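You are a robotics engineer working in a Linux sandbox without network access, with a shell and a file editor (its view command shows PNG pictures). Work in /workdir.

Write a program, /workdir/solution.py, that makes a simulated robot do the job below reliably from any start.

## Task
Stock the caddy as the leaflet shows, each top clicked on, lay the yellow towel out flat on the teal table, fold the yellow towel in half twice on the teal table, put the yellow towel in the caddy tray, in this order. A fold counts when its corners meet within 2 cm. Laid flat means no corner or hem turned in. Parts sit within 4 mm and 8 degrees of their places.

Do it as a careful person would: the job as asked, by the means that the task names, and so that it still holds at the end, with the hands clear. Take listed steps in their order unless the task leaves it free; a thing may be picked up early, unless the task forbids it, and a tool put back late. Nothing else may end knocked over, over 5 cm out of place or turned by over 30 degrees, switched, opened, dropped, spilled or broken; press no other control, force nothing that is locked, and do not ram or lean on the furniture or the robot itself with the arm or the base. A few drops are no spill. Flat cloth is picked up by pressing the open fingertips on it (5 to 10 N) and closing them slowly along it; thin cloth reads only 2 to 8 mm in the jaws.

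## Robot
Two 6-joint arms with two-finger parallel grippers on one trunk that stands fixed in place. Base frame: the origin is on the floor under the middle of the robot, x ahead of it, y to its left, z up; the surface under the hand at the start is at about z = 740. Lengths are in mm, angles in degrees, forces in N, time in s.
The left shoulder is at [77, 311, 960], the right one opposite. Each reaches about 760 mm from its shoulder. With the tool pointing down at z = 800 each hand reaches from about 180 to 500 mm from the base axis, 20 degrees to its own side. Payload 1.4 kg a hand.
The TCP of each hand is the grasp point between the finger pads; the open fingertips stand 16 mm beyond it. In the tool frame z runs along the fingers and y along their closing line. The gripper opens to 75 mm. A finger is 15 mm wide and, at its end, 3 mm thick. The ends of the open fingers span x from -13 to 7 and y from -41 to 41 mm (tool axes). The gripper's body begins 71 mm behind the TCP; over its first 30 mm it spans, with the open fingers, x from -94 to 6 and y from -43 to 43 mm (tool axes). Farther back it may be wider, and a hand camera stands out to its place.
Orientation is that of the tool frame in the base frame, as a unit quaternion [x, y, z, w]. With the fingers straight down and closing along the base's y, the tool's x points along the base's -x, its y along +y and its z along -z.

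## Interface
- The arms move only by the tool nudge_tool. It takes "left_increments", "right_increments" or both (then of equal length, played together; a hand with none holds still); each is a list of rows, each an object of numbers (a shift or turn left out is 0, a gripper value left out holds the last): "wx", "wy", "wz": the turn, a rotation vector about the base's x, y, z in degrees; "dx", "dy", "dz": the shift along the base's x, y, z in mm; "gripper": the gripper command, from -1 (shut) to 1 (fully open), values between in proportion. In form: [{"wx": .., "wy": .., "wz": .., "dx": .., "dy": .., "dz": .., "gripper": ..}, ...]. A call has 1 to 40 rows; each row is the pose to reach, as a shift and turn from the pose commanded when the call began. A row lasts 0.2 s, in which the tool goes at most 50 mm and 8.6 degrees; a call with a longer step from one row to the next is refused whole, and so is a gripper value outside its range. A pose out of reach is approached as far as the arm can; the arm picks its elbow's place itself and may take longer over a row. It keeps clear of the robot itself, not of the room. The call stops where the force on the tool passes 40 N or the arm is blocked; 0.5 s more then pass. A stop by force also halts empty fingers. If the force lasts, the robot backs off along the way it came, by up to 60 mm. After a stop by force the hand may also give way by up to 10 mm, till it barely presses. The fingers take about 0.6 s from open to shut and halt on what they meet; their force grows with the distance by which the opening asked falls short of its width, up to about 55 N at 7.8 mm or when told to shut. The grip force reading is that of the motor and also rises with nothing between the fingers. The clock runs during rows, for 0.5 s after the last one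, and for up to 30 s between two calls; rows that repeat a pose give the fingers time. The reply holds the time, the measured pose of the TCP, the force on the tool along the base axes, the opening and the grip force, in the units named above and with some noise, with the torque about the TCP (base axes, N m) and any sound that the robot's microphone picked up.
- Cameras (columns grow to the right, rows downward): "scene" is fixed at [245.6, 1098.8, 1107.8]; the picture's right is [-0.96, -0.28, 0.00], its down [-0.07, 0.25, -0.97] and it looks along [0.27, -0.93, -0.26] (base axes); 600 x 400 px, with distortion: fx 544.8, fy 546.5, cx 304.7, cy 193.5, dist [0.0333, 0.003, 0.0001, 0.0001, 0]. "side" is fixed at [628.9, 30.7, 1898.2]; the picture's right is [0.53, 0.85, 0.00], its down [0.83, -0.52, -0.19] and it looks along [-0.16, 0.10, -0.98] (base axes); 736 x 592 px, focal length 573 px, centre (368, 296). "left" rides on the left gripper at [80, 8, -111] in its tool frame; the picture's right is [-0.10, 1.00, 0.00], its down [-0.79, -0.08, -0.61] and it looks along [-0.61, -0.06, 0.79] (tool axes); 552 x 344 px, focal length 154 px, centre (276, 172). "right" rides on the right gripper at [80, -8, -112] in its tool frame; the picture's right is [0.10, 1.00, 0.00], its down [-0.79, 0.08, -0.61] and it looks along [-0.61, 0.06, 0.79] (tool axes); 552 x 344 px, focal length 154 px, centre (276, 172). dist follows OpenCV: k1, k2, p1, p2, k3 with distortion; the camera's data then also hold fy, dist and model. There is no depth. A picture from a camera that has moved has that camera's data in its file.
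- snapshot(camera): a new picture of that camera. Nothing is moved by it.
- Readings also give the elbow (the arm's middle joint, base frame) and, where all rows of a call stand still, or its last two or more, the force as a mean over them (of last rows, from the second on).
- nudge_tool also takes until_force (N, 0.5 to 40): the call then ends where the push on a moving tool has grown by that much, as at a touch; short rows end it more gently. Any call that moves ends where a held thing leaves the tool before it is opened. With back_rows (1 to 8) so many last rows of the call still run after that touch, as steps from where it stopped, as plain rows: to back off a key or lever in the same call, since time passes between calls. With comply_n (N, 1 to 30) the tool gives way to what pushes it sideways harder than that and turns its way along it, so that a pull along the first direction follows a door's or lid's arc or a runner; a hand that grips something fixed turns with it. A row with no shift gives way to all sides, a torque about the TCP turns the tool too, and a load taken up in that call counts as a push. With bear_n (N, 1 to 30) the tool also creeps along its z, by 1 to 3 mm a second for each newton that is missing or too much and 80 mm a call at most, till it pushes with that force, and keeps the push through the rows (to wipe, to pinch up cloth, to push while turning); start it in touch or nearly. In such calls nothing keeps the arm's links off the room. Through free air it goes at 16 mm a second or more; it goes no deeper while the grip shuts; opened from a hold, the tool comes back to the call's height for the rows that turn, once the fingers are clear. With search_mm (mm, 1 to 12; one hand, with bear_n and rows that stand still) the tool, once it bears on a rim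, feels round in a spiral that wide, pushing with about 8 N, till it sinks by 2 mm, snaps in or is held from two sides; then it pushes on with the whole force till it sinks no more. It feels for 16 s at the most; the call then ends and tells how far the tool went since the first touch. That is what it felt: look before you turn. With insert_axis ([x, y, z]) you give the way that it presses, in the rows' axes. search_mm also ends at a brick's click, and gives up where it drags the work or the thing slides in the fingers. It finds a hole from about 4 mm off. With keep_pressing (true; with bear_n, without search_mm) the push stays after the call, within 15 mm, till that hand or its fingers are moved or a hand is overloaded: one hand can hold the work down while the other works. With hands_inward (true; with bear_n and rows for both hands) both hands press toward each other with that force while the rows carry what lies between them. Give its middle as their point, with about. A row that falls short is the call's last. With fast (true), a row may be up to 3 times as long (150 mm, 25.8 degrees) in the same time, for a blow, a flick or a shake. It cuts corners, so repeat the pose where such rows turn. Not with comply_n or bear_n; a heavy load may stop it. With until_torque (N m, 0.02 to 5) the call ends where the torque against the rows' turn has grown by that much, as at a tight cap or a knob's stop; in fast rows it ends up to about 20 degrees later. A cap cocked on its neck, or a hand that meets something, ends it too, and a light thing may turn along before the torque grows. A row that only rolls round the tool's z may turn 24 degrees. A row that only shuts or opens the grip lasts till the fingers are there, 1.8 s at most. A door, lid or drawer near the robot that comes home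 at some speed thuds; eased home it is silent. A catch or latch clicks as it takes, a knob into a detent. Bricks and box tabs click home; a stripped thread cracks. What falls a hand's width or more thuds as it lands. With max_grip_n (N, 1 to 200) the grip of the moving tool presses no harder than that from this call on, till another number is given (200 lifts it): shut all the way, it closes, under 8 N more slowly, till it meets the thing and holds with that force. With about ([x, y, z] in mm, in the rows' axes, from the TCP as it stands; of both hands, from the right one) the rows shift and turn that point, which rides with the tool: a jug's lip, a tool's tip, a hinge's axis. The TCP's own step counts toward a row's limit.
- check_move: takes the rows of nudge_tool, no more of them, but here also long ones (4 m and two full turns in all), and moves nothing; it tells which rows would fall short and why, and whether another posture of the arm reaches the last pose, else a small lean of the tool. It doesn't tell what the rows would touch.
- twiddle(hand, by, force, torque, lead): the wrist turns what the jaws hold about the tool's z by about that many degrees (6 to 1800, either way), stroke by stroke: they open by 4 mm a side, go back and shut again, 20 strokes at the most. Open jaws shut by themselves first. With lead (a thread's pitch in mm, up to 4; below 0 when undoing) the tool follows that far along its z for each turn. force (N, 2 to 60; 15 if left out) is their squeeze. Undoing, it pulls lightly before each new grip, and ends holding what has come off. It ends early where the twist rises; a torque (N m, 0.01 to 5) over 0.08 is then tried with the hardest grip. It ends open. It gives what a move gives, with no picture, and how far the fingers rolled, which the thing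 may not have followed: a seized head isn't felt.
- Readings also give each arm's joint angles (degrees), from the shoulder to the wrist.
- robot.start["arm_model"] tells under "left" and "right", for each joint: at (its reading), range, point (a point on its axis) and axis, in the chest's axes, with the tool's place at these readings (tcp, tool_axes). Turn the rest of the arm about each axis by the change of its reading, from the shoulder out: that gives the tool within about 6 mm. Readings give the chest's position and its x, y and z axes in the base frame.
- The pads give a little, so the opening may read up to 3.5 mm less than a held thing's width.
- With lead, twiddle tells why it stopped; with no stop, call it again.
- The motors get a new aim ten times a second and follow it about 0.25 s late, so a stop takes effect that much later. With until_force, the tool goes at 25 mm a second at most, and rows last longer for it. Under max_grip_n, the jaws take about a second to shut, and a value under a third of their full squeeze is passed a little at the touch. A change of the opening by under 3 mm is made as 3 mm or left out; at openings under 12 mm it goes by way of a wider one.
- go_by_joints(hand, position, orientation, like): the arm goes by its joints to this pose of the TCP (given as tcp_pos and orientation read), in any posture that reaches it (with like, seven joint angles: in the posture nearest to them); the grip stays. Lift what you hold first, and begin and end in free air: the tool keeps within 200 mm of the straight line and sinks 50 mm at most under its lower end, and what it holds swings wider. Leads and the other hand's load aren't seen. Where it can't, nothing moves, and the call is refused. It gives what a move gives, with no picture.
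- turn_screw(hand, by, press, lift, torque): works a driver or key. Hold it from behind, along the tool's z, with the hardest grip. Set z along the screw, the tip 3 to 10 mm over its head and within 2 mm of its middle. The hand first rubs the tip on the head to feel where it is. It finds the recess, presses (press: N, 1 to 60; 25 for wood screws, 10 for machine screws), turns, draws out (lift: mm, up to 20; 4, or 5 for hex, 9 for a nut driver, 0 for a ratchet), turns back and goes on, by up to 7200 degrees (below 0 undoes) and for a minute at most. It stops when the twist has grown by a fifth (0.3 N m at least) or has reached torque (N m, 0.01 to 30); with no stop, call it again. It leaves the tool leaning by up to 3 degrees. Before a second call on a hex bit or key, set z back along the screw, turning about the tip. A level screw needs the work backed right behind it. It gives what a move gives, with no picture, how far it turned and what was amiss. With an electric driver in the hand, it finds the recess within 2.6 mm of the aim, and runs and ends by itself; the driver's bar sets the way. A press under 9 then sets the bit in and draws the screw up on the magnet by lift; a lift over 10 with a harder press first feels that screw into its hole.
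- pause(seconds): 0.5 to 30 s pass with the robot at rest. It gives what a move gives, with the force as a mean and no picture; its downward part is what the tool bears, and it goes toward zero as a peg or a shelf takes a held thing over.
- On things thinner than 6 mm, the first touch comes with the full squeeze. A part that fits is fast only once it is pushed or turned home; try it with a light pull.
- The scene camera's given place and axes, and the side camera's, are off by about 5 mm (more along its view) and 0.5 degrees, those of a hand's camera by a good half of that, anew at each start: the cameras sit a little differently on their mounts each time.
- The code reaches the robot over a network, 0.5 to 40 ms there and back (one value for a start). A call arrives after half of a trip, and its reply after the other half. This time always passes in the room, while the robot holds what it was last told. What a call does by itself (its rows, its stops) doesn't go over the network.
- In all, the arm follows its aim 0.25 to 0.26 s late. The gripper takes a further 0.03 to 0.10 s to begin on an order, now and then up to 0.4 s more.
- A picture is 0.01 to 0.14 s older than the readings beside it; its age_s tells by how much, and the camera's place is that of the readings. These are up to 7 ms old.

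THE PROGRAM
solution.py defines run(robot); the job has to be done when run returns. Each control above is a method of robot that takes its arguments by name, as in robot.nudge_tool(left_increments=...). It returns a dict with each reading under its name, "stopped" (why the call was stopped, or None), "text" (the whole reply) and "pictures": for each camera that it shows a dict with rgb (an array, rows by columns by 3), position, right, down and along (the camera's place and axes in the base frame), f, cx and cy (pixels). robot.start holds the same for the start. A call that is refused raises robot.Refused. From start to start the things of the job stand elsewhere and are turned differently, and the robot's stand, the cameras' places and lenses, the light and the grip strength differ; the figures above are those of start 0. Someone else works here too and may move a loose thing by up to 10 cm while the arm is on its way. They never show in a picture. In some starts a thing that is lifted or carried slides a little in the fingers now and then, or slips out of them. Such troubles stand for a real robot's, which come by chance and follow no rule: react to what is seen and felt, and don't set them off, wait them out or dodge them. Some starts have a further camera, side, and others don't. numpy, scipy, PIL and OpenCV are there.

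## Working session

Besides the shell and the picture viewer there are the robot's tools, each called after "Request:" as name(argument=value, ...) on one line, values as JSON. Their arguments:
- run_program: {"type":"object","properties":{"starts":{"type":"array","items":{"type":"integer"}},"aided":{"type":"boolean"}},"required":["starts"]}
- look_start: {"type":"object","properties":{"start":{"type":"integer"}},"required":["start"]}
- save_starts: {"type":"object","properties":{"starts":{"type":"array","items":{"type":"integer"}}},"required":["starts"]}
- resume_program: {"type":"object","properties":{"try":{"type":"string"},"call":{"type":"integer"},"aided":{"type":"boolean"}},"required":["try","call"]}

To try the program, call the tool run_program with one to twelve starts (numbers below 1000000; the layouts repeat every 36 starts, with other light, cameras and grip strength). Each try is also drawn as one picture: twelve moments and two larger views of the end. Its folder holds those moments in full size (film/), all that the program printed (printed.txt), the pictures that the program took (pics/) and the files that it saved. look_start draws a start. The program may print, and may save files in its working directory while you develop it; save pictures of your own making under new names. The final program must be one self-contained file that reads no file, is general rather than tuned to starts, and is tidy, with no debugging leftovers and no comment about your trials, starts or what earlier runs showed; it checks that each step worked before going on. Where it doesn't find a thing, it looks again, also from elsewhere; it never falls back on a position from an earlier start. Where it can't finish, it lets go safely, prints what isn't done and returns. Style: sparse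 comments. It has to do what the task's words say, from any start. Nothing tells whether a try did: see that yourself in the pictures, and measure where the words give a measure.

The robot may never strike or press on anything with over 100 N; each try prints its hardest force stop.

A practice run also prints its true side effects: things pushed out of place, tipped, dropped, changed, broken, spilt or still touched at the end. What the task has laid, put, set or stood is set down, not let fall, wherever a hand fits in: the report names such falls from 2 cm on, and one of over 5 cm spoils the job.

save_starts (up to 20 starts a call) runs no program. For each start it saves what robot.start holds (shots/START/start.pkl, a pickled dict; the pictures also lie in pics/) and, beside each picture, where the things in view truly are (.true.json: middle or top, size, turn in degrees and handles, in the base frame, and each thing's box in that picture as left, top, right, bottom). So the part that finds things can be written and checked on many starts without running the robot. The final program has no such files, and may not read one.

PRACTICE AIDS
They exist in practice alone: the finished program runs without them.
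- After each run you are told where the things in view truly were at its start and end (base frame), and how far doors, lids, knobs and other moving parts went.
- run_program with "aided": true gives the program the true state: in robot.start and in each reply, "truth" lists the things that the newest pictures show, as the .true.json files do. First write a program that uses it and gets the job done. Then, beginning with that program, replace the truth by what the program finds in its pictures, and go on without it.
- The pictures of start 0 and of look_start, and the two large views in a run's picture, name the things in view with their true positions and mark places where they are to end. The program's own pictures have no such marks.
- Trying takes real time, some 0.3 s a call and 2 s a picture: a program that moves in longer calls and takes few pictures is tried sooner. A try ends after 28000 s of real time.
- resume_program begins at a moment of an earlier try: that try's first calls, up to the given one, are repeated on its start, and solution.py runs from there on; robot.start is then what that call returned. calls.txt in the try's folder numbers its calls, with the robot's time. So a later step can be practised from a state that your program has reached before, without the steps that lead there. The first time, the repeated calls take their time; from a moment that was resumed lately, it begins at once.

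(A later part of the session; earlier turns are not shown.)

```bash
cd /workdir && cat src/d_parts.py src/e_motion.py
```

```text
class Kind:
    """A turned part: its convex pieces as (radius, height) profiles, the shade, radius and height of its top,
    the shade and height of its side, how high over its foot the fingertips end, and where between them it sits."""

    def __init__(self, pieces, top, side, tips, depth):
        self.top, self.side, self.tips, self.depth = top, side, tips, depth
        self.radius = max(r for piece in pieces for r, _ in piece)
        self.height = max(z for piece in pieces for _, z in piece)
        self.clouds = [rings(piece) for piece in pieces]

    def grasp(self, R):
        """The TCP's place, counted from the foot, for a tool in this attitude."""
        lowest = min((R @ [x, 0, TIP])[2] for x in (-8, 5))
        return np.r_[-(R @ [-1, 0, self.depth])[:2], self.tips - lowest]


KINDS = {
    "bottle": Kind([[(19.9, 0), (19.9, 70), (17, 76.5), (9, 81.5)], [(8, 81.5), (8, 97.3)]],
                   ("white", 17, 80), ("navy", 38), 38, 0),
    "tin": Kind([[(25.6, 0), (25.6, 38.5), (24.8, 39.7)]], ("cream", 23, 39), ("green", 10), 21, 6),
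    "applicator": Kind([[(24, 0), (24, 25), (23, 28.3)], [(6.5, 28.3), (6.5, 38)]], ("grey", 22, 29), ("orange", 10), 17, 10),
    "cap": Kind([[(11.3, 0), (11.3, 17.5), (10.3, 19.2)]], ("purple", 11, 16), ("purple", 10), 3, 8),
    "lid": Kind([[(29.3, 0), (29.3, 11), (28.5, 12.2)]], ("green", 29, 11), ("green", 7), 2, 11),
    "grip": Kind([[(12.7, 0), (14.6, 21), (14.6, 24.5), (12.5, 26.6)]], ("black", 14, 20), ("black", 13), 9, 4),
}


def silhouette(view, kind, origin, axes):
    """Points of a part's outline, their outward normals in the picture and their weights."""
    clouds = [cloud @ axes.T + origin for cloud in kind.clouds]
    hulls = []
    for cloud in clouds:
        pixels = view.project(cloud)
        order = cv2.convexHull(np.float32(pixels), returnPoints=False).ravel()
        along = np.roll(pixels[order], -1, 0) - pixels[order]
        hulls.append((cloud[order], pixels[order], unit(np.c_[along[:, 1], -along[:, 0]]), norm(along, axis=1)))
    pieces = []
    for hull in hulls:
        corners, _, normals, lengths = hull
        counts = np.clip(lengths / 2.5, 1, 15).astype(int)
        edge = np.repeat(np.arange(len(counts)), counts)
        share = np.concatenate([(np.arange(count) + 0.5) / count for count in counts])
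        points = corners[edge] + share[:, None] * (np.roll(corners, -1, 0) - corners)[edge]
        outside = view.sees(points)
        for other in hulls:
            if other is not hull:
                outside &= ((view.project(points)[:, None] - other[1]) * other[2]).sum(2).max(1) > 1
        pieces.append((points[outside], normals[edge][outside], np.minimum(lengths / counts / 2.5, 1)[edge][outside]))
    return [np.concatenate(column) for column in zip(*pieces)]


def match_outline(view, points, normals, trust, span):
    found, size = find_edges(view.rgb, view.project(points), normals, span)
    good = (size > 6) & (sample(view.clear, found + 2 * normals) > 0.9)
    return points, normals, found, trust * good


class Part(Landmark):
    """A part that stands upright, with its foot at a height over the table."""

    def __init__(self, name, xy, foot=0.0):
        super().__init__(xy)
        self.name, self.kind, self.foot = name, KINDS[name], foot

    @property
    def origin(self):
        return at_height(self.pose, self.foot)

    def clouds(self):
        return [cloud + self.origin for cloud in self.kind.clouds]

    def outline(self, view):
        outline = silhouette(view, self.kind, self.origin, np.eye(3))
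        shown = outline[0][:, 2] > TABLE + Caddy.BLOCK + 1 if self.foot else slice(None)
        return [column[shown] for column in outline]

    def match(self, view, span):
        points, normals, trust = self.outline(view)
        distance = norm(self.origin - view.p)
        return match_outline(view, points, normals, trust * np.clip((480 - distance) / 300, 0, 0.6), span)

    def refine(self, views, spans=(4, 3, 2, 2)):
        """Fits the place to the outline in the views; returns the share of the outline that is matched."""
        for span in spans:
            H, g, hits, count = 0.02 * np.eye(2), np.zeros(2), 0, 0
            for view in views:
                match = match_outline(view, *self.outline(view), span)
                miss, weight, gradient, _ = equations(view, *match, 0.35 * span)
                J = gradient[:, :2]
                H, g = H + J.T @ (J * weight[:, None]), g + J.T @ (weight * miss)
                hits, count = np.add((hits, count), support(view, match))
            self.pose[:2] -= np.linalg.solve(H, g)
        self.first = self.pose.copy()
        return hits / max(count, 15)

    def gap(self, points):
        offset = points - self.origin
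        return np.maximum(norm(offset[..., :2], axis=-1) - self.kind.radius, offset[..., 2] - self.kind.height)

    @classmethod
    def search(cls, name, views, grid, others):
        """The best place for the part on the grid, outside the other things, or None."""
        kind, distance = KINDS[name], norm(grid.patch(60), axis=2)
        shade, radius, height = kind.top
        top = grid.average(views, lambda view: view.shade(shade), height, 0.05)[0]
        side = grid.average(views, lambda view: view.shade(kind.side[0]), kind.side[1], 0.05, kind.radius)[0]
        teal = grid.average(views, lambda view: view.teal, 0, 0.05)[0]
        score = (mean_under(top, distance < radius - 1) * (0.5 + mean_under(side, distance < 6))
                 - mean_under(top, (distance > radius + 4) & (distance < radius + 12)) / (1 + (shade != kind.side[0]))
                 - mean_under(teal, distance < kind.radius - 3))
        score *= np.minimum(4 * mean_under(teal, (distance > kind.radius + 4) & (distance < kind.radius + 25)), 1)
        score[np.min([norm(grid.xy - view.model.base[:2], axis=2) for view in views], axis=0) > 760] = 0
        for other in others:
            score[other.gap(grid.points(0)) < kind.radius - 6] = 0
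        found = []
        while len(found) < 3 and score.max() > 0.45:
            xy, best = grid.best(score)
            near = sorted(views, key=lambda view: norm(view.p - at_height(xy, 0)))[:8]
            tries = [cls(name, xy + shift) for shift in ((0, 0), (-6, 0), (6, 0), (0, -6), (0, 6))]
            matched, part = max(((part.refine(near), part) for part in tries), key=lambda item: item[0])
            found.append((best * matched * (matched > 0.4), part))
            part.score = (round(best, 2), round(matched, 2), round(grid.best(np.where(norm(grid.xy - xy, axis=2) < 35, 0, score))[1], 2))  #dev
            part.rival = grid.best(np.where(norm(grid.xy - xy, axis=2) < 35, 0, score))[0]  #dev
            score[(norm(grid.xy - xy, axis=2) < 25) | (score < found[-1][0])] = 0
        best, part = max(found, key=lambda item: item[0], default=(0, None))
        return part if best > 0.28 else None


class Held:
    """A part in the jaws, with its pose in the tool frame and its looks there."""

    def __init__(self, part, view):
        self.name, self.kind, (p, R) = part.name, part.kind, view.tool()
        self.origin, self.axes = (part.origin - p) @ R, R.T.copy()
        self.looks = np.log(blur(view.rgb, 0.7) + 8)

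    def pose(self, tool):
        return tool[0] + tool[1] @ self.origin, tool[1] @ self.axes

    def cover(self, view, mask, value, grow=0):
        for cloud in self.kind.clouds:
            paint(mask, view.project_tool(cloud @ self.axes.T + self.origin), value, grow)

    def has_slid(self, view):
        mask, looks, costs = np.zeros_like(view.clear), np.log(blur(view.rgb, 0.7) + 8), []
        self.cover(view, mask, 1)
        rows, columns = np.nonzero(mask * cv2.erode(view.clear, np.ones((13, 1))))
        for shift in range(-12, 13):
            change = looks[np.clip(rows + shift, 0, len(looks) - 1), columns] - self.looks[rows, columns]
            costs.append(np.minimum(norm(change - np.median(change, axis=0), axis=1), 0.5).mean())
        return min(costs[11:14]) - min(costs) > 0.02 or min(costs) > 0.4

    def fit(self, view, moved):
        """Fits a slide and a turn in the jaws to the outline; returns the share of it that is matched, and the pose."""
        tool, firmness = view.tool(), np.diag(np.array([2.0, 0.6, 8.0, np.radians(3)]) ** -2)
        slide = np.column_stack([np.cross([0, 1, 0], self.axes[:, 2]), [0, 1, 0], self.axes[:, 2]])
        for span in (4, 3, 3, 2, 2, 2):
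            swing = turn([0, moved[3], 0])
            origin, axes = swing @ self.origin + slide @ moved[:3], swing @ self.axes
            match = match_outline(view, *silhouette(view, self.kind, tool[0] + tool[1] @ origin, tool[1] @ axes), span)
            miss, weight, gradient, _ = equations(view, *match, 0.35 * span)
            J = np.c_[gradient @ tool[1] @ slide, (gradient * np.cross(tool[1][:, 1], match[0] - tool[0])).sum(1)]
            moved = moved - np.linalg.solve(J.T @ (J * weight[:, None]) + firmness, J.T @ (weight * miss) + firmness @ moved)
        hits, count = support(view, match)
        return hits / max(count, 10) - 0.005 * moved @ firmness @ moved, origin, axes, moved

    def follow(self, view):
        """Keeps the pose up to date. Returns False where the part has slid and its outline isn't found."""
        if not self.has_slid(view):
            return True
        fits = [self.fit(view, np.array([x, 0, z, 0.0])) for z in (0, -4, -8, -12) for x in (0, -4, 4)]
        matched, self.origin, self.axes, moved = max(fits, key=lambda fit: fit[0])
        note("SLID", self.name, matched, moved * [1, 1, 1, 57.3])  #dev
        self.looks = np.log(blur(view.rgb, 0.7) + 8)
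        return matched > 0.55


class Heap:
    """The room that the towel takes up."""

    def __init__(self, outline, height=45.0):
        self.corners = cv2.convexHull(np.float32(outline))[:, 0].astype(float)
        along = unit(np.roll(self.corners, -1, 0) - self.corners)
        self.normals, self.height = np.c_[along[:, 1], -along[:, 0]], height

    def gap(self, points):
        beside = (points[..., :2] @ self.normals.T - (self.corners * self.normals).sum(1)).max(-1)
        return np.maximum(beside, points[..., 2] - TABLE - np.clip(3 - 0.4 * beside, 3, self.height))

    @classmethod
    def search(cls, views):
        grid = Grid((120, -800), (900, 700), 5)
        yellow, seen = grid.average(views, lambda view: view.shade("yellow"), 12, 0.02)
        count, labels, stats, _ = cv2.connectedComponentsWithStats(np.uint8((yellow > 0.5 * seen) & (seen > 0.3)))
        if count < 2 or stats[1:, 4].max() < 200:
            return None
        return cls(grid.xy[labels == 1 + np.argmax(stats[1:, 4])])


class Leaflet(Landmark):
    """The leaflet's stand, a tent of card; its place is the middle of its front edge."""

    WIDTH, DEPTH, HEIGHT = 420.0, 193.0, 265.0

    def gap(self, points):
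        x, y, z = np.moveaxis(self.local(points), -1, 0)
        across, rise = unit(np.array([self.HEIGHT, self.DEPTH / 2]))
        return np.maximum((np.abs(x - self.DEPTH / 2) - self.DEPTH / 2) * across + z * rise, np.abs(y) - self.WIDTH / 2)

    @classmethod
    def search(cls, views):
        grid = Grid((300, -400), (950, 900), 5)
        white, teal = (grid.average(views, lambda view: view.shade(name), 0, 0.05)[0] for name in ("white", "teal"))
        patch, found = grid.patch(280), []
        for yaw in range(-40, 41, 2):
            x, beyond = patch @ heading(yaw), np.abs(patch @ heading(yaw + 90)) - cls.WIDTH / 2
            score = (mean_under(white - teal, (x > 0) & (x < 30) & (beyond < 0))
                     + mean_under(teal - white, (x < 0) & (x > -25) & (beyond < 0))
                     + 0.3 * mean_under(teal - white, (x > 0) & (x < 60) & (beyond > 0) & (beyond < 25)))
            found.append((*grid.best(score), yaw))
        xy, score, yaw = max(found, key=lambda item: item[1])
        return cls(xy, np.radians(yaw)) if score > 0.6 else None


def hand_points(opening):
    """Points on the fingers, the gripper's body, the wrist and the camera, in the tool frame."""
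    points = []
    for z, front, thick in ((16, -8, 3), (7, -15, 5), (-4, -22, 7), (-14, -31, 10), (-24, -40, 14), (-39, -62, 20),
                            (-50, -92, 25), (-66, -92, 25)):
        points += [(x, side * (opening / 2 + y), z) for x in np.linspace(front, 5, 2 + (5 - front) // 14)
                   for y in (0, thick) for side in (-1, 1)]
    points += [(x, y, z) for x in np.linspace(-94, 6, 7) for y in np.linspace(-45, 45, 6) for z in (-66, -90)]
    points += [(x, y, z) for x in (40, 72, 88, 104) for y in (-20, 0, 20) for z in (-102, -118, -134)]
    return np.vstack([points, rings([(32, -115), (32, -140), (32, -165)], 10) - [44, 0, 0],
                      rings([(50, -180), (50, -220)], 12) - [65, 0, 0]])


def clearance(poses, opening, obstacles, held=None, table=True):
    points = hand_points(opening)
    if held:
        points = np.vstack([points, held.kind.clouds[0][::3] @ held.axes.T + held.origin])
    points = np.array([p + points @ R.T for p, R in poses])
    wrist = points[:, (hand_points(opening)[:, 2] < -30).nonzero()[0], 2].min() - TABLE
    return min([wrist] * table + [obstacle.gap(points).min() for obstacle in obstacles])


class Step:
    """A pose to go to, the opening to have there and the force to push with; pace is in mm a row."""

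    def __init__(self, p, R, opening=None, force=None, pace=45.0, rows=1):
        self.p, self.R, self.opening = np.array(p, float), R, opening
        self.force, self.pace, self.rows = force, pace, rows


class Arm:
    def __init__(self, rig, side):
        self.rig, self.side = rig, side
        self.sign = 1 if side == "left" else -1
        self.model = Model(rig.robot.start, side)
        self.aim = self.model.chain(self.q)[:2]
        self.asked, self.held = OPEN, None

    @property
    def q(self):
        """The joint readings, sharpened by the finer reading of the tool's place."""
        q = np.radians(self.rig.readings[self.side + "_joint angles"])[Model.JOINTS]
        got, _, points, axes = self.model.chain(q)
        J = np.cross(axes, got - points)
        return q + J @ np.linalg.solve(J.T @ J + 4e4 * np.eye(3), self.rig.readings[self.side + "_tcp_pos"] - got)

    @property
    def width(self):
        return self.rig.readings[self.side + "_grip_width"]

    @property
    def force(self):
        return np.array(self.rig.readings[self.side + "_contact_force"])

    def pose(self):
        return self.model.tool(self.q)

    def radial(self, xy):
        return bearing(np.asarray(xy)[:2] - self.model.base[:2])

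    def trust_readings(self):
        """Counts the next move from where the hand is, so that it makes up for the joints' lag."""
        self.aim = self.model.chain(self.q)[:2]

    def move(self, *steps, **options):
        return self.rig.move({self: steps}, **options)

    def arc(self, start, end, count=None):
        """Poses from one to another, swinging round the arm's base."""
        base, polar = self.model.base[:2], []
        for p, R in (start, end):
            angle = self.radial(p)
            polar.append((np.array([norm(p[:2] - base), angle, p[2]]), turn(-np.radians(angle) * UP) @ R))
        (a, first), (b, last) = polar
        rolls = [np.radians(wrap(bearing(R[:, 1]) - 90)) for R in (first, last)]
        first, last = turn(-rolls[0] * UP) @ first, turn(-rolls[1] * UP) @ last
        count = count or int(np.ceil(max(norm(end[0] - start[0]) / 85, abs(rolls[1] - rolls[0]) / 0.25, 1)))
        poses = []
        for t in np.linspace(0, 1, count + 1)[1:]:
            radius, angle, z = a + t * (b - a)
            yaw = np.radians(angle) + rolls[0] + t * (rolls[1] - rolls[0])
            poses.append((np.r_[base + radius * heading(angle), z],
                          turn(yaw * UP) @ turn(t * turn_of(last @ first.T)) @ first))
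        return poses

    def within_reach(self, p, R, pull=0.0):
        inward = -np.r_[heading(self.radial(p)), 0]
        pull = min(pull, max(norm((p - self.model.base)[:2]) - 260, 0))
        for shift in (0, 15, 30, 50, 75, 100, 140, -20, -40):
            if self.model.reaches(p + (pull + shift) * inward, R):
                return p + (pull + shift) * inward
        return None

    def route(self, p, R, obstacles, opening=None):
        """Steps up, over and down to a pose, as low as the obstacles allow."""
        start, options = self.pose(), []
        width = self.width if self.held else max(self.width, opening or 0)
        for pull, rise in [(pull, rise) for pull in (0, 70, 140) for rise in (0, 20, 40, 65, 95, 130)]:
            height = max(start[0][2], p[2]) + rise
            ends = [(self.within_reach(np.r_[at[:2], height], frame, pull), frame) for at, frame in (start, (p, R))]
            if any(end[0] is None for end in ends):
                continue
            poses = [ends[0], *self.arc(*ends), (p, R)]
            dense = [ends[0], *self.arc(*ends, 4 * len(poses)), *((at, R) for at in line(ends[1][0], p, 5)[1:3])]
            room = min(clearance(dense, width, obstacles, self.held), 14)
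            options.append((room - 0.01 * len(options), poses))
            if room == 14:
                break
        room, poses = max(options, key=lambda option: option[0], default=(-1, None))
        note("route room", room, len(options)) if room < 13 else None  #dev
        if room < 0:
            raise Failure("no free way for the %s hand" % self.side)
        if norm(poses[0][0] - start[0]) < 1:
            poses = poses[1:]
        if len(poses) > 1 and norm(poses[-2][0] - p) < 1:
            poses = poses[:-1]
        pace = 35 if self.held else 45
        return [Step(*pose, None if k == 0 and len(poses) > 1 else opening, pace=pace) for k, pose in enumerate(poses)]

    def settle(self, p, R, within=1.0, tries=2):
        for _ in range(tries):
            at, frame = self.pose()
            if norm(at - p) < within and norm(turn_of(R @ frame.T)) < 0.01:
                break
            self.trust_readings()
            self.move(Step(p, R))

    def snap(self):
        picture = self.rig.call("snapshot", camera=self.side)["pictures"][self.side]
        return View(self.model, self.q, self.width, picture)


class Rig:
    def __init__(self, robot):
        self.robot, self.readings, self.heard = robot, dict(robot.start), ""
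        self.left, self.right = self.arms = [Arm(self, "left"), Arm(self, "right")]

    def call(self, name, **arguments):
        reply = getattr(self.robot, name)(**arguments)
        self.readings.update(reply)
        self.heard += str(reply.get("heard", ""))
        return reply

    def move(self, plans, rest=1, **options):
        """Plays the arms' steps side by side. Returns why it stopped short, or None."""
        tracks = {arm: [(*arm.aim, arm.asked)] for arm in plans}
        for steps in zip(*plans.values()):
            goals = {arm: arm.model.command(step.p, step.R, step.force) for arm, step in zip(plans, steps)}
            legs = [(goals[arm][0] - tracks[arm][-1][0], turn_of(goals[arm][1] @ tracks[arm][-1][1].T))
                    for arm in plans]
            count = int(np.ceil(max(max(norm(shift) / step.pace, np.degrees(norm(swing)) / 8, step.rows)
                                    for step, (shift, swing) in zip(steps, legs))))
            for arm, step, (shift, swing) in zip(plans, steps, legs):
                p, R, opening = tracks[arm][-1]
                change = 0 if step.opening is None else step.opening - opening
                tracks[arm] += [(p + t * shift, turn(t * swing) @ R, opening + t * change)
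                                for t in np.linspace(0, 1, count + 1)[1:]]
        tracks = {arm: track[1:] + track[-1:] * rest for arm, track in tracks.items()}
        for first in range(0, max(map(len, tracks.values())), 40):
            chunks = {arm: track[first:first + 40] for arm, track in tracks.items()}
            rows = {arm.side + "_increments": [self.row(arm, *item) for item in chunk] for arm, chunk in chunks.items()}
            reply = self.call("nudge_tool", **rows, **options)
            stopped = reply["stopped"]
            for arm, chunk in chunks.items():
                arm.aim, arm.asked = chunk[-1][:2], chunk[-1][2]
                if arm.side + " hand out of reach" in reply["text"]:
                    note("short", [l for l in reply["text"].splitlines() if "out of reach" in l])  #dev
                    arm.aim = arm.model.command(*arm.pose(), -arm.force if norm(arm.force) > 6 else None)
            if stopped:
                note("stopped:", stopped)  #dev
                for arm in plans:
                    arm.trust_readings()
                return stopped
        return None

    @staticmethod
    def row(arm, p, R, opening):
        values = [*(p - arm.aim[0]), *np.degrees(turn_of(R @ arm.aim[1].T)), np.clip(2 * opening / OPEN - 1, -1, 1)]
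        return dict(zip(("dx", "dy", "dz", "wx", "wy", "wz", "gripper"), map(float, values)))

    def swing(self, goals, opening=None):
        """Takes hands that are clear of the table's things to their poses."""
        starts = {arm: arm.pose() for arm in goals}
        count = max(len(arm.arc(starts[arm], goal)) for arm, goal in goals.items())
        for arm in goals:
            arm.trust_readings()
        return self.move({arm: [Step(p, R, opening) for p, R in arm.arc(starts[arm], goal, count)]
                          for arm, goal in goals.items()})
```

```bash
cd /workdir && cat src/f_look.py src/g_stock.py src/y_main.py
```

```text
class Cell:
    """The robot and what it knows: looking, finding things and getting about."""

    # x, y, height, yaw, tilt and lean of the left hand and of the right hand.
    SURVEY = [((310, 300, 250, 0, 0, 0), (320, -290, 250, 0, 0, 0)),
              ((350, 390, 200, -45, 0, 15), (330, -80, 220, 60, 15, 0)),
              ((390, 270, 160, 70, 0, -25), (450, -60, 190, 20, 25, 5)),
              ((320, 190, 160, 25, -8, 10), (290, -130, 170, 105, 0, -15)),
              ((490, 130, 200, -15, 28, 0), (420, -230, 170, -50, -5, 25)),
              ((420, -10, 190, -45, 22, 0), (270, -380, 200, 50, 0, 0)),
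              ((270, 130, 180, -95, -5, 10), (500, -300, 220, 30, 25, -15))]

    def __init__(self, robot):
        self.rig = Rig(robot)
        self.left, self.right = self.arms = self.rig.arms
        self.scene = Scene(arm.model for arm in self.arms)

    def other(self, arm):
        return self.right if arm is self.left else self.left

    def survey(self):
        views = {arm: [View(arm.model, arm.q, arm.width, self.rig.robot.start["pictures"][arm.side])]
                 for arm in self.arms}
        for poses in self.SURVEY:
            self.rig.swing({arm: (at_height(pose, pose[2]), attitude(*pose[3:])) for arm, pose in zip(self.arms, poses)})
            for arm in self.arms:
                views[arm].append(arm.snap())
        scene, every = self.scene, views[self.left] + views[self.right]
        scene.caddy = Caddy.search(views[self.left]) or Caddy.search(every, range(-40, 50, 10))
        if scene.caddy is None:
            raise Failure("the caddy is not in sight")
        rim = scene.caddy.world(rings([(150, 25)]))
        for arm in self.arms:
            fit_fingers(views[arm])
            for view in sorted(views[arm], key=lambda view: -view.sees(rim).sum() / norm(view.p - rim.mean(0))):
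                view.place()
                scene.add(view)
            for view in views[arm]:
                view.place()
                view.mask_hand()
            scene.find_table([view for view in every if view.marks])
        scene.leaflet, scene.towel = Leaflet.search(every), Heap.search(every)
        for name in KINDS:
            self.spot(name, every, self.table_grid())
        for view in every:
            scene.register(view)
        scene.views = [view for view in every if view.marks]
        scene.kept = len(scene.views)
        scene.adjust(3)
        for view in every:
            view.forget()
        self.report("survey")  #dev

    def near_edge(self):
        edge = self.scene.edges.get("near")
        return edge.xy[0] if edge else self.scene.caddy.xy[0] - Caddy.HALF[0]

    def table_grid(self, around=None, reach=170):
        left = self.scene.edges["left"].xy[1] if "left" in self.scene.edges else 650.0
        low, high = np.array([self.near_edge(), -650.0]), np.array([self.near_edge() + 640, min(left, 650)])
        if around is not None:
            low, high = np.maximum(low, around - reach), np.minimum(high, around + reach)
        return Grid(low, high, 3)

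    def spot(self, name, views, grid):
        scene = self.scene
        clouds = [cloud for part in scene.parts.values() if part.name != name for cloud in part.clouds()]
        part = Part.search(name, [view.without(clouds) for view in views], grid,
                           scene.obstacles(scene.parts.get(name), scene.towel, Trunk))
        if part:
            scene.parts[name] = part
        return part

    def look(self, arm):
        view = arm.snap()
        self.take_in(arm, view)
        return view

    def take_in(self, arm, view):
        clear = view.clear.copy()
        if arm.held:
            arm.held.cover(view, view.clear, 0, 3)
        self.scene.add(view)
        view.clear = clear

    def go(self, arm, p, R, opening=None, but=()):
        if norm((self.other(arm).pose()[0] - p)[:2]) < 400 or (self.other(arm).pose()[0][1] - p[1]) * arm.sign > -300:
            self.park(self.other(arm))
        arm.trust_readings()
        return arm.move(*arm.route(p, R, self.scene.obstacles(*but), opening))

    def park(self, arm):
        p, R = at_height((250, 430 * arm.sign), 200), attitude(20 * arm.sign)
        if norm(arm.pose()[0] - p) > 30:
            arm.trust_readings()
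            arm.move(*arm.route(p, R, self.scene.obstacles()))

    def vantage(self, arm, xy, distance, turned=0.0):
        """A free pose from which the arm's camera has the place in sight."""
        yaw = arm.radial(xy) + turned
        for tilt in (0, 10, 20, 30, 40, 50):
            R = attitude(yaw, tilt)
            p = at_height(xy, 0) - distance * R[:, 2]
            p[2] = max(p[2], TABLE + 135)
            if arm.model.reaches(p, R) and clearance([(p, R)], OPEN, self.scene.obstacles()) > 15:
                return p, R
        return None

    def nearest_arm(self, xy):
        return min(self.arms, key=lambda arm: norm(xy - arm.model.base[:2]))

    def seek(self, name):
        """Looks for a part round the place where it was last seen, and then all over the table."""
        old = self.scene.parts.get(name)
        last = self.scene.caddy.xy - [0, 280] if old is None else old.xy
        views = []
        for shift in ((0, 0), (-90, -110), (110, 100), (110, -110), (-90, 110), (40, -300), (240, 0), (-40, 330)):
            xy = np.maximum(last + shift, [self.near_edge() + 70, -600])
            arm = self.nearest_arm(xy)
            pose = self.vantage(arm, xy, 190)
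            if pose:
                self.go(arm, *pose, OPEN)
                views.append(self.look(arm))
                part = self.spot(name, views, self.table_grid()) or self.spot(name, views[-1:], self.table_grid())
                if part:
                    return part
        raise Failure("the %s is not to be found" % name)

    def check_caddy(self, arm, view):
        """Whether the caddy is where it was; if not, finds it again."""
        view = view.without([cloud for part in self.scene.parts.values() for cloud in part.clouds()])
        if arm.held:
            arm.held.cover(view, view.clear, 0, 3)
        hits, count = support(view, Landmark.match(self.scene.caddy, view, 3), 1.5)
        note("caddy support", hits, count)  #dev
        if count < 12 or hits > 0.35 * count:
            return True
        self.seek_caddy(arm)
        return False

    def seek_caddy(self, arm):
        scene, old = self.scene, self.scene.caddy
        stock = {name: old.local(part.origin) for name, part in scene.parts.items() if part.foot > 0}
        views = []
        for shift, turned in (((-30, -40), 0), ((-60, 60), -25), ((0, -140), 30)):
            pose = self.vantage(arm, old.xy + shift, 240, turned)
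            if pose:
                self.go(arm, *pose)
                views.append(arm.snap())
        caddy = Caddy.search(views, np.degrees(old.pose[2]) + np.arange(-30, 31, 3)) if views else None
        if caddy is None:
            raise Failure("the caddy is not to be found")
        caddy.filled = old.filled
        caddy.refine(views)
        scene.caddy = caddy
        for view in views:
            self.take_in(arm, view)
        for name, local in stock.items():
            scene.parts[name].pose[:2] = caddy.world(local)[:2]


class Stocker:
    """Puts the bottle, the applicator and the tin into their wells, and clicks each one's top on."""

    PAIRS = (("bottle", "cap"), ("applicator", "grip"), ("tin", "lid"))
    OVERLAP = {"cap": 13.5, "grip": 10.0, "lid": 10.0}
    HOVER = 15.0
    SHIFTS = [(0, 0), (0, 0)] + [1.8 * heading(angle) for angle in (0, 180, 90, 270)]

    def __init__(self, cell):
        self.cell, self.scene, self.rig = cell, cell.scene, cell.rig

    def run(self):
        for base, top in self.PAIRS:
            self.install(base, None)
            self.install(top, base)

    def goal(self, name, base):
        """Where the part's foot ends, and the height at which it meets the rim."""
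        if base is None:
            well = self.scene.caddy.well(name)
            return at_height(well, Caddy.FLOOR + 3), well[2] + 1
        under = self.scene.parts[base]
        rim = under.origin[2] + under.kind.height
        return np.r_[under.xy, rim - self.OVERLAP[name]], rim

    def install(self, name, base):
        for _ in range(8):
            checkpoint(self, name)  #dev
            part = self.scene.parts.get(name) or self.cell.seek(name)
            plan = self.plan_direct(part, base)
            if plan is None:
                self.relay(part)
                continue
            arm, picking, placing = plan
            if self.pick(arm, part, picking) and self.seat(arm, name, base, placing):
                return
        raise Failure("the %s is not in its place" % name)

    def best_yaw(self, arm, kind, foot, tilt, opening, but, force=0.0):
        """The cheapest attitude with that tilt in which the arm can hold such a part there, and its cost."""
        obstacles, radial, options = self.scene.obstacles(*but), arm.radial(foot), []
        for turned in range(-90, 91, 15):
            R = attitude(radial + turned, tilt)
            p = foot + kind.grasp(R)
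            room, hidden = clearance([(p, R)], opening, obstacles), max(165 - (p + R @ arm.model.mount)[0], 0)
            if room > 2.5:
                options.append((abs(turned) / 9 + 3 * max(12 - room, 0) ** 1.3 + hidden, turned, p, R))
        for cost, _, p, R in sorted(options, key=lambda option: option[:2]):
            if force and clearance([arm.model.command(p, R, -force * UP)], opening, [Trunk], table=False) < 12:
                continue
            if arm.model.reaches(p, R, 8) and arm.model.reaches(p + 45 * UP, R, 0):
                return cost + (0 if arm.model.reaches(p, R, 30) else 3), R
        return np.inf, None

    @staticmethod
    def gape(kind):
        return min(2 * kind.radius + 22, OPEN)

    def plan_direct(self, part, base):
        arm, foot, plans = self.cell.left, self.goal(part.name, base)[0], []
        for tilt in (0, 10, 20, 28):
            first, picking = self.best_yaw(arm, part.kind, part.origin, tilt, self.gape(part.kind), [part])
            if picking is not None:
                second, placing = self.best_yaw(arm, part.kind, foot, tilt, 2 * part.kind.radius + 9,
                                                [part, self.scene.parts.get(base)], 26 if base else 5)
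                plans.append((first + second + 0.25 * tilt, picking, placing))
        cost, picking, placing = min(plans, key=lambda plan: plan[0], default=(np.inf, None, None))
        note("direct", part.name, [round(plan[0], 1) for plan in plans])  #dev
        return (arm, picking, placing) if cost < np.inf else None

    def free_spots(self, part):
        """Places on the table with room round them that the left hand reaches nearly upright, the best first."""
        grid = Grid((self.cell.near_edge() + 55, -140), (560, 420), 15)
        room = np.min([thing.gap(grid.points(0)) for thing in self.scene.obstacles(part)], axis=0) - part.kind.radius
        reach = norm(grid.xy - self.cell.left.model.base[:2], axis=2)
        cost = 2 * np.maximum(60 - room, 0) + np.maximum(reach - 430, 0) + 0.15 * norm(grid.xy - part.xy, axis=2)
        cost[(room < 22) | (reach < 240) | (reach > 540) | (norm(grid.xy - part.xy, axis=2) < 40)] = np.inf
        spots = []
        while len(spots) < 8 and cost.min() < np.inf:
            spots.append(grid.best(-cost)[0])
            cost[norm(grid.xy - spots[-1], axis=2) < 45] = np.inf
        return spots

    def relay(self, part):
        """Sets a part that is awkward to reach down on a better spot."""
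        plans, spots = [], self.free_spots(part)
        for arm in self.cell.arms:
            for tilt in (0, 15, 25, 32, 38, 43, 48, 53, 58):
                first, picking = self.best_yaw(arm, part.kind, part.origin, tilt, self.gape(part.kind), [part])
                for rank, xy in enumerate(spots if picking is not None else ()):
                    second, placing = self.best_yaw(arm, part.kind, at_height(xy, 0), tilt, self.gape(part.kind), [part])
                    if placing is not None:
                        plans.append((first + second + 0.4 * tilt + 2 * rank, arm, picking, placing, xy))
                        break
        if not plans:
            raise Failure("the %s is out of reach" % part.name)
        _, arm, picking, placing, xy = min(plans, key=lambda plan: plan[0])
        note("relay", part.name, arm.side, part.xy, xy, np.degrees(np.arccos(-picking[2, 2])))  #dev
        if self.pick(arm, part, picking):
            self.set_down(arm, xy, placing)

    def still_there(self, arm, part):
        """Looks at the part; where it has been moved, finds it again."""
        view = arm.snap()
        self.scene.register(view)
        fresh = Part(part.name, part.xy)
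        matched = fresh.refine([view])
        note("look", part.name, matched, fresh.xy - part.xy, self.cell.truth(part.name, fresh.origin, view))  #dev
        if matched > 0.45 and norm(fresh.xy - part.xy) < 4:
            self.cell.take_in(arm, view)
            return view, fresh
        del self.scene.parts[part.name]
        self.cell.take_in(arm, view)
        self.scene.parts[part.name] = part
        if not self.cell.spot(part.name, [view], self.cell.table_grid(part.xy)):
            self.cell.seek(part.name)
        return None, None

    def pick(self, arm, part, R):
        kind, opening = part.kind, self.gape(part.kind)
        above = max(45, kind.height - kind.tips + 12)
        p = part.origin + kind.grasp(R)
        hover = arm.within_reach(p + above * UP, R)
        if hover is None or self.cell.go(arm, hover, R, opening) or not self.still_there(arm, part)[0]:
            return False
        p = part.origin + kind.grasp(R)
        arm.trust_readings()
        stopped = arm.move(Step(p + 25 * UP, R, pace=25), Step(p + 5 * UP, R, pace=12))
        view, fresh = (None, None) if stopped else self.still_there(arm, part)
        if view is None:
            arm.move(Step(hover, R))
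            return False
        p = arm.pose()[0] + fresh.origin + kind.grasp(R) - view.tool()[0]
        arm.trust_readings()
        arm.move(Step(p, R, 2 * kind.radius + 8, rows=2), rest=0)
        arm.settle(p, R, 1.5, 1)
        arm.move(Step(p, R, 2 * kind.radius - 4, rows=3), Step(p, R, 0.0), rest=2)
        note("shut", part.name, arm.width, arm.pose()[0] - p)  #dev
        if not -6 < arm.width - 2 * kind.radius < 3:
            arm.move(Step(p, R, OPEN, rows=3), Step(hover, R, pace=25))
            return False
        view = arm.snap()
        self.scene.register(view)
        matched = fresh.refine([view])
        arm.held = Held(fresh, view)
        note("held", matched, arm.held.origin, self.cell.truth(part.name, fresh.origin, view))  #dev
        del self.scene.parts[part.name]
        arm.move(Step(p + 15 * UP, R, pace=10), rest=0)
        return self.keeps(arm)

    def keeps(self, arm):
        """Whether the part is still in the jaws; if not, finds it again."""
        held = arm.held
        if -6 < arm.width - 2 * held.kind.radius < 3:
            return True
        note("LOST", held.name, arm.width)  #dev
        p, R = arm.pose()
        arm.held, self.scene.parts[held.name] = None, Part(held.name, p)
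        arm.move(Step(p + 30 * UP, R, OPEN, rows=3))
        self.cell.seek(held.name)
        return False

    def carry(self, arm, foot, R, but=()):
        for _ in range(3):
            stopped = self.cell.go(arm, foot - R @ arm.held.origin, R, but=but)
            if not self.keeps(arm):
                return False
            if not stopped:
                return True
        raise Failure("the %s hand is blocked" % arm.side)

    def release(self, arm, p, R):
        kind, arm.held = arm.held.kind, None
        arm.move(Step(p, R, rows=2), Step(p, R, 2 * kind.radius - 2, rows=1), Step(p, R, 2 * kind.radius + 9, rows=4),
                 Step(p, R), Step(p + (kind.height - kind.tips + 10) * UP, R, pace=12), rest=0)

    def set_down(self, arm, xy, R):
        name = arm.held.name
        if not self.carry(arm, at_height(xy, self.HOVER + 5), R):
            return
        view = arm.snap()
        arm.held.follow(view)
        p, R = self.aim(arm, view, at_height(xy, 0))[:2]
        arm.trust_readings()
        arm.move(Step(p + 6 * UP, R, pace=6), Step(p - 4 * UP, R, pace=3))
        note("set down", arm.pose()[0] - p)  #dev
        arm.trust_readings()
        self.release(arm, arm.pose()[0] + 2 * UP, R)
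        self.scene.parts[name] = Part(name, xy)

    def put_aside(self, arm):
        """Stands the held part on the table, to take a new hold of it."""
        held = arm.held
        tool = arm.pose()
        part, tilt = Part(held.name, held.pose(tool)[0]), np.degrees(np.arccos(-tool[1][2, 2]))
        for xy in self.free_spots(part):
            R = self.best_yaw(arm, held.kind, at_height(xy, 0), tilt, self.gape(held.kind), [])[1]
            if R is not None:
                return self.set_down(arm, xy, R)
        raise Failure("there is no room to put the %s down" % held.name)

    def aim(self, arm, view, foot):
        """The tool's pose that stands the held part upright on that spot, and how far it is off to the side."""
        (p, R), seen = arm.pose(), view.tool()
        origin, axes = arm.held.pose(seen)
        note("aim", (foot - origin), self.cell.truth(arm.held.name, origin, view, True))  #dev
        swing = turn(np.cross(axes[:, 2], UP))
        return p + foot - seen[0] - swing @ (origin - seen[0]), swing @ R, norm((foot - origin)[:2])

    def line_up(self, arm, name, base, R, shift, arrived):
        """Lowers the held part by stages to just over its seat. Returns the tool's pose at the seat, and its depth."""
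        gaps, checked = [10, 7, 5, 4], arrived
        while True:
            foot, rim = self.goal(name, base)
            if not arrived and not self.carry(arm, np.r_[foot[:2], rim + self.HOVER], R, [self.scene.parts.get(base)]):
                return None
            view = self.cell.look(arm)
            if not checked and not self.cell.check_caddy(arm, view):
                checked = True
                continue
            if not arm.held.follow(view):
                return self.put_aside(arm)
            foot, rim = self.goal(name, base)
            p, R, off = self.aim(arm, view, foot + np.r_[shift, 0])
            if not gaps or (len(gaps) < 3 and off < 1):
                return p, R, rim - foot[2]
            arrived = checked = True
            arm.trust_readings()
            arm.move(Step(p + (rim - foot[2] + gaps.pop(0)) * UP, R, pace=5))
            if not self.keeps(arm):
                return None

    def press(self, arm, p, R):
        """Pushes harder and harder till the top snaps on."""
        for force in range(6, 31, 4):
            if "snap" in self.rig.heard or arm.move(Step(p, R, force=-force * UP, rows=3)):
                break
            note("push", force, arm.pose()[0] - p, arm.force, self.rig.heard)  #dev
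        arm.move(Step(p, R, rows=3), rest=0)
        return "snap" in self.rig.heard

    def seat(self, arm, name, base, R):
        for attempt, shift in enumerate(self.SHIFTS):
            lined = self.line_up(arm, name, base, R, shift, attempt > 0)
            if lined is None:
                return False
            (p, R, depth), self.rig.heard = lined, ""
            arm.trust_readings()
            arm.move(Step(p - UP, R, pace=2.5))
            note("peck", shift, arm.pose()[0] - p, "depth", depth, arm.force)  #dev
            if not self.keeps(arm):
                return False
            if arm.pose()[0][2] > p[2] + depth - 4 and attempt >= (name != "grip"):
                self.rig.call("nudge_tool", left_increments=[{}] * 3, bear_n=10, search_mm=3, insert_axis=[0, 0, -1])
                arm.trust_readings()
                note("search", arm.pose()[0] - p, arm.force, self.rig.heard, self.rig.readings["text"].splitlines()[-3:])  #dev
            at = arm.pose()[0]
            if at[2] < p[2] + depth - 4 and (base is None or self.press(arm, at, R)):
                self.release(arm, at, R)
                return self.confirm(arm, name, base)
            arm.move(Step(p + (depth + self.HOVER + 3) * UP, R, pace=6))
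        self.put_aside(arm)
        return False

    def confirm(self, arm, name, base):
        """Looks whether the part sits in its place."""
        foot, (p, R) = self.goal(name, base)[0], arm.pose()
        height = foot[2] - TABLE if base else Caddy.FLOOR
        arm.move(Step(p + 15 * UP, R, 65))
        self.scene.caddy.filled.add(name)
        view, part = self.cell.look(arm), Part(name, foot, height)
        matched, off = part.refine([view], (3, 2, 2)), part.xy - foot[:2]
        note("placed", name, matched, off, self.cell.truth(name, part.origin, view))  #dev
        if base is None and (matched < 0.3 or norm(off) > 4):
            if self.cell.spot(name, [view], self.cell.table_grid(foot[:2])):
                self.scene.caddy.filled.discard(name)
                return False
        self.scene.parts[name] = Part(name, foot[:2] + off * min(0.6, 0.8 / (norm(off) + 1e-6)), height)
        return True


def run(robot):
    cell = Cell(robot)
    try:
        cell.survey()
        Stocker(cell).run()
    except Failure as failure:
        print("Not done:", failure)
```

```bash
cd /workdir && cat src/z_dev.py off.py ed.py surveys.py plot.py; ls runs; cat layout.txt | head -50
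```

```text
import os, pickle, time, traceback
DEV = {'t0': time.time(), 'log': None, 'n': 0, 'time': 0}
cv2.setNumThreads(1)
np.set_printoptions(precision=1, suppress=True, linewidth=200)


def note(*words):
    text = ' '.join('%.2f' % w if isinstance(w, (float, np.floating)) else str(w) for w in words)
    print('[%d %.0fs %.0fr]' % (DEV['n'], DEV['time'], time.time() - DEV['t0']), text, file=DEV['log'], flush=True)


def keep(name, rgb):
    if DEV['log'] or DEV.get('dir'):
        cv2.imwrite(os.path.join(DEV.get('dir', '.'), '%04d_%s.png' % (DEV['n'], name)), np.clip(rgb, 0, 255).astype(np.uint8)[..., ::-1])


class Recorder:
    def __init__(self, robot):
        self.robot, self.start, self.Refused = robot, robot.start, robot.Refused
        self.file = open('calls.pkl', 'wb'); DEV['log'] = open('notes.txt', 'w'); self.put('start', {}, robot.start)

    def put(self, name, args, reply):
        r = dict(reply)
        if 'truth' in r: DEV['truth'] = {t['name']: t for t in r['truth']}
        DEV['time'] = r.get('time', DEV['time'])
        r['pictures'] = {k: dict(p, rgb=cv2.imencode('.png', p['rgb'])[1]) for k, p in r.get('pictures', {}).items()}
        pickle.dump((name, args, r), self.file); self.file.flush()

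    def __getattr__(self, name):
        def call(**args):
            DEV['n'] += 1
            try: reply = getattr(self.robot, name)(**args)
            except self.Refused as e:
                self.put(name, args, {'refused': str(e)}); note('REFUSED', e); raise
            self.put(name, args, reply)
            return reply
        return call


_run = globals().get('run')


def run(robot):
    robot = Recorder(robot)
    try: globals().get('trial', _run)(robot)
    except Exception:
        note(traceback.format_exc()); print(traceback.format_exc()[-300:])


NAMES = {'tin': 'wax tin', 'applicator': 'wax applicator', 'bottle': 'polish bottle', 'lid': 'wax tin lid', 'cap': 'polish cap', 'grip': 'applicator grip'}


def _offset(self):
    t = DEV.get('truth', {}).get('waxing caddy')
    if t and self.scene.caddy: DEV['off'] = np.r_[self.scene.caddy.xy - t['centre'][:2], 0]
    return DEV.get('off', np.zeros(3))


def _truth(self, name, foot, view=None, held=False):
    t = DEV.get('truth', {}).get(NAMES[name])
    if not t: return ''
    return 'true-est %s tilt %s' % (np.r_[t['centre'][:2], t['centre'][2] - t['size'][2] / 2] + _offset(self) - foot, t.get('tilt'))


def _report(self, tag):
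    s = self.scene
    note(tag, 'caddy', s.caddy.pose, 'off', _offset(self), 'leaflet', s.leaflet and s.leaflet.pose, {k: p.xy for k, p in s.parts.items()})


Cell.truth, Cell.report = _truth, _report


class _Out(pickle.Pickler):
    def persistent_id(self, obj):
        if isinstance(obj, type) and globals().get(obj.__name__) is obj: return obj.__name__
        if isinstance(obj, Recorder) or type(obj).__name__ == 'Replay': return 'robot'
        if isinstance(obj, np.ndarray) and obj.ndim > 1 and obj.size > 150000: return 'none'


def checkpoint(state, tag=''):
    if DEV['log']:
        with open('state_%04d.pkl' % DEV['n'], 'wb') as f: _Out(f).dump(state)
        note('checkpoint', tag)


def restore(path, robot):
    class In(pickle.Unpickler):
        def persistent_load(self, name): return robot if name == 'robot' else None if name == 'none' else globals()[name]
    DEV['n'] = int(path[-8:-4])
    return In(open(path, 'rb')).load()
import os; os.environ['OMP_NUM_THREADS']='1'; os.environ['OPENBLAS_NUM_THREADS']='1'
import build,types,pickle,sys,numpy as np,cv2
def module(tail=None):
    m=types.ModuleType('sol'); t=build.text(tail=tail); open('/tmp/sol_off.py','w').write(t); exec(compile(t,'/tmp/sol_off.py','exec'),m.__dict__); return m
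def calls(run):
    out=[]
    with open(f'/workdir/runs/{run}/calls.pkl','rb') as f:
        while True:
            try: out.append(pickle.load(f))
            except Exception: break
    return out
def decode(r):
    r=dict(r); r['pictures']={k:dict(p,rgb=cv2.imdecode(p['rgb'],1)) for k,p in r.get('pictures',{}).items()}; return r
class End(BaseException): pass
class Replay:
    class Refused(Exception): pass
    def __init__(s,run,m,stop=None):
        s.c=calls(run); s.m=m; s.start=decode(s.c[0][2]); s.i=0; s.stop=stop or len(s.c); m.DEV['n']=0; s.see(s.start)
    def see(s,r):
        if 'truth' in r: s.m.DEV['truth']={t['name']:t for t in r['truth']}
        s.m.DEV['time']=r.get('time',s.m.DEV['time'])
    def __getattr__(s,name):
        def call(**a):
            s.i+=1; s.m.DEV['n']=s.i
            if s.i>=min(s.stop+1,len(s.c)): raise End('end')
            n,aa,r=s.c[s.i]
            if n!=name or aa.get('camera')!=a.get('camera'): raise End(f'diverged at {s.i}: {n} vs {name}')
            if 'refused' in r: raise s.Refused(r['refused'])
            s.see(r); return decode(r)
        return call
def sub(path,a,b,count=1):
    path='/workdir/src/'+path; t=open(path).read(); assert a in t,(path,a); open(path,'w').write(t.replace(a,b,count))
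def between(path,a,b,new):
    path='/workdir/src/'+path; t=open(path).read(); i=t.index(a); j=t.index(b,i) if b else len(t); open(path,'w').write(t[:i]+new+t[j:])
"""Caches calibrated survey views of runs: python3 surveys.py run..."""
from off import *
import io,contextlib
def make(run):
    m=module(); rob=Replay(run,m); cell=m.Cell(rob); V=[]
    oi=m.View.__init__
    def vi(self,model,q,opening,picture): oi(self,model,q,opening,picture); self.png=cv2.imencode('.png',picture['rgb'])[1]; V.append(self)
    m.View.__init__=vi
    with contextlib.redirect_stdout(io.StringIO()): cell.survey()
    start=dict(rob.start); start['pictures']={k:dict(p,rgb=None) for k,p in start['pictures'].items()}
    truth={}
    for n,a,r in rob.c[:22]:
        for t in r.get('truth',[]): truth[t['name']]=t
    s=cell.scene
    pickle.dump(dict(start=start,truth=truth,errors={a.side:(a.model.errors,a.model.fingers) for a in cell.arms},caddy=s.caddy.pose,leaflet=s.leaflet and s.leaflet.pose,near=cell.near_edge(),
        views=[('left' if v.model is cell.left.model else 'right',v.q,v.opening,v.play,v.png,v.focal,v.centre) for v in V]),open(f'/workdir/cache/{run}.pkl','wb'))
def load(m,run):
    d=pickle.load(open(f'/workdir/cache/{run}.pkl','rb')); M={}
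    for side,(e,f) in d['errors'].items(): M[side]=m.Model(d['start'],side); M[side].errors,M[side].fingers=e,f
    V=[]
    for side,q,o,play,png,f,c in d['views']:
        v=m.View(M[side],q,o,dict(f=f,cx=c[0],cy=c[1],rgb=cv2.imdecode(png,1))); v.play=play; v.place(); V.append(v)
    return d,V
if __name__=='__main__':
    for r in sys.argv[1:]: make(r)
import numpy as np,cv2
COL=[(0,0,220),(0,150,0),(220,0,0),(0,0,0),(0,140,255),(200,0,200),(150,150,0)]
def scatter(series,title='',xl=None,yl=None,size=(420,320),lines=False):
    W,H=size; im=np.full((H,W,3),255,np.uint8)
    X=np.concatenate([s[0] for s in series]); Y=np.concatenate([s[1] for s in series])
    xl=xl or (X.min(),X.max()+1e-9); yl=yl or (Y.min(),Y.max()+1e-9)
    f=lambda x,y:(int(35+(x-xl[0])/(xl[1]-xl[0])*(W-45)),int(H-22-(y-yl[0])/(yl[1]-yl[0])*(H-42)))
    for t in np.linspace(0,1,7):
        x=xl[0]+t*(xl[1]-xl[0]); y=yl[0]+t*(yl[1]-yl[0])
        cv2.line(im,f(x,yl[0]),f(x,yl[1]),(220,)*3); cv2.line(im,f(xl[0],y),f(xl[1],y),(220,)*3)
        cv2.putText(im,'%.3g'%x,(f(x,0)[0]-12,H-6),0,0.33,(0,0,0)); cv2.putText(im,'%.3g'%y,(1,f(0,y)[1]+3),0,0.33,(0,0,0))
    for k,(x,y) in enumerate(series):
        P=[f(a,b) for a,b in zip(x,y)]
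        for p in P: cv2.circle(im,p,1 if not lines else 2,COL[k%7],-1)
        if lines: cv2.polylines(im,[np.array(P,np.int32)],False,COL[k%7])
    cv2.putText(im,title,(40,13),0,0.45,(0,0,0)); return im
def tile(ims,n):
    ims=list(ims); h=max(i.shape[0] for i in ims); w=max(i.shape[1] for i in ims)
    ims=[np.pad(i,((0,h-i.shape[0]),(0,w-i.shape[1]),(0,0))) for i in ims]
    ims+= [np.zeros_like(ims[0])]*(-len(ims)%n)
    return np.vstack([np.hstack(ims[i:i+n]) for i in range(0,len(ims),n)])
003_start0
004_start10
004_start6
005_start18
005_start20
005_start35
006_start1
006_start3
007_start0
007_start15
007_start18
007_start2
007_start20
007_start22
007_start24
007_start27
007_start28
007_start3
007_start32
007_start4
008_start0
008_start18
008_start22
008_start27
008_start3
008_start4
009_start0
009_start101
009_start102
009_start103
009_start104
009_start105
009_start106
009_start107
009_start108
009_start109
009_start110
009_start3
0 ['scene', 'right', 'left', 'side'] L [264.5, 458.0, 963.1] R [345.6, -190.1, 963.7] [-0.2, -0.0, 960.0]
     wax tin [382.0, 108.0, 760.0] [52.0, 52.0, 40.0] 0.0 0 
     wax applicator [652.0, 172.0, 759.0] [48.0, 48.0, 38.0] -18.0 0 
     polish bottle [520.0, 111.0, 789.0] [40.0, 40.0, 98.0] -108.0 0 
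     wax tin lid [603.0, -18.0, 746.0] [59.0, 59.0, 13.0] 128.0 0 
     polish cap [366.0, -45.0, 750.0] [23.0, 23.0, 20.0] -174.0 0 
     applicator grip [449.0, 77.0, 754.0] [30.0, 30.0, 28.0] 172.0 0 
     yellow towel [484.0, -262.0, 760.0] None None  0.36
     teal table [591.0, 0.0, 740.0] [1390.0, 676.0] -90.0  
     caddy tray [420.0, 340.0, 748.0] [206.0, 206.0] -90.0  
     waxing caddy [420.0, 305.0, 755.0] [296.0, 226.0, 30.0] -90.0 0 
1 ['scene', 'right', 'left', 'side'] L [319.9, 92.2, 964.7] R [309.5, -129.1, 965.6] [0.0, 0.1, 959.8]
     wax tin [453.0, -47.0, 760.0] [52.0, 52.0, 40.0] 180.0 0 
     wax applicator [251.0, 84.0, 759.0] [48.0, 48.0, 38.0] 173.0 0 
     polish bottle [398.0, 85.0, 789.0] [40.0, 40.0, 98.0] -176.0 0 
     wax tin lid [370.0, -4.0, 746.0] [59.0, 59.0, 13.0] 10.0 0 
     polish cap [296.0, 28.0, 750.0] [23.0, 23.0, 20.0] 14.0 0 
     applicator grip [491.0, 131.0, 754.0] [30.0, 30.0, 28.0] -27.0 0 
     yellow towel [350.0, -308.0, 762.0] None None  0.29
     teal table [491.0, 0.0, 740.0] [1390.0, 676.0] -90.0  
     caddy tray [320.0, 340.0, 748.0] [206.0, 206.0] -90.0  
     waxing caddy [320.0, 305.0, 755.0] [296.0, 226.0, 30.0] -90.0 0 
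2 ['scene', 'right', 'left', 'side'] L [274.7, 5.3, 966.8] R [306.4, -247.0, 993.7] [-0.1, 0.1, 960.1]
     wax tin [636.0, -157.0, 760.0] [52.0, 52.0, 40.0] -37.0 0 
     wax applicator [383.0, -191.0, 759.0] [48.0, 48.0, 38.0] 64.0 0 
     polish bottle [556.0, 4.0, 789.0] [40.0, 40.0, 98.0] -73.0 0 
     wax tin lid [475.0, -114.0, 746.0] [59.0, 59.0, 13.0] 28.0 0 
     polish cap [345.0, -83.0, 750.0] [23.0, 23.0, 20.0] -77.0 0 
     applicator grip [573.0, -86.0, 754.0] [30.0, 30.0, 28.0] -3.0 0 
     yellow towel [450.0, -425.0, 761.0] None None  0.34
     teal table [541.0, -150.0, 740.0] [1390.0, 676.0] -90.0  
     caddy tray [370.0, 190.0, 748.0] [206.0, 206.0] -90.0  
     waxing caddy [370.0, 155.0, 755.0] [296.0, 226.0, 30.0] -90.0 0 
3 ['scene', 'right', 'left', 'side'] L [344.2, 191.1, 963.9] R [308.5, -127.6, 964.0] [0.2, -0.0, 959.9]
     wax tin [300.0, 143.0, 760.0] [52.0, 52.0, 40.0] 19.0 0 
     wax applicator [495.0, 80.0, 759.0] [48.0, 48.0, 38.0] -177.0 0 
     polish bottle [265.0, 5.0, 789.0] [40.0, 40.0, 98.0] -171.0 0 
     wax tin lid [420.0, 87.0, 746.0] [59.0, 59.0, 13.0] -86.0 0 
     polish cap [367.0, 1.0, 750.0] [23.0, 23.0, 20.0] 164.0 0 
     applicator grip [199.0, 134.0, 754.0] [30.0, 30.0, 28.0] 93.0 0 
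     yellow towel [334.0, -258.0, 761.0] None None  0.35
     teal table [491.0, 50.0, 740.0] [1390.0, 676.0] -90.0  
     caddy tray [320.0, 390.0, 748.0] [206.0, 206.0] -90.0  
     waxing caddy [320.0, 355.0, 755.0] [296.0, 226.0, 30.0] -90.0 0 
     leaflet [636.0, 372.0, 873.0] [420.0, 193.0, 265.0] -93.0 0 
4 ['scene', 'right', 'left', 'side'] L [301.0, 142.6, 964.2] R [352.4, -177.3, 963.5] [-0.1, 0.2, 960.1]
     wax tin [393.0, -69.0, 760.0] [52.0, 52.0, 40.0] 145.0 0 
     wax applicator [433.0, 62.0, 759.0] [48.0, 48.0, 38.0] 13.0 0 
     polish bottle [515.0, 84.0, 789.0] [40.0, 40.0, 98.0] -35.0 0 
     wax tin lid [542.0, -6.0, 746.0] [59.0, 59.0, 13.0] -95.0 0 
```

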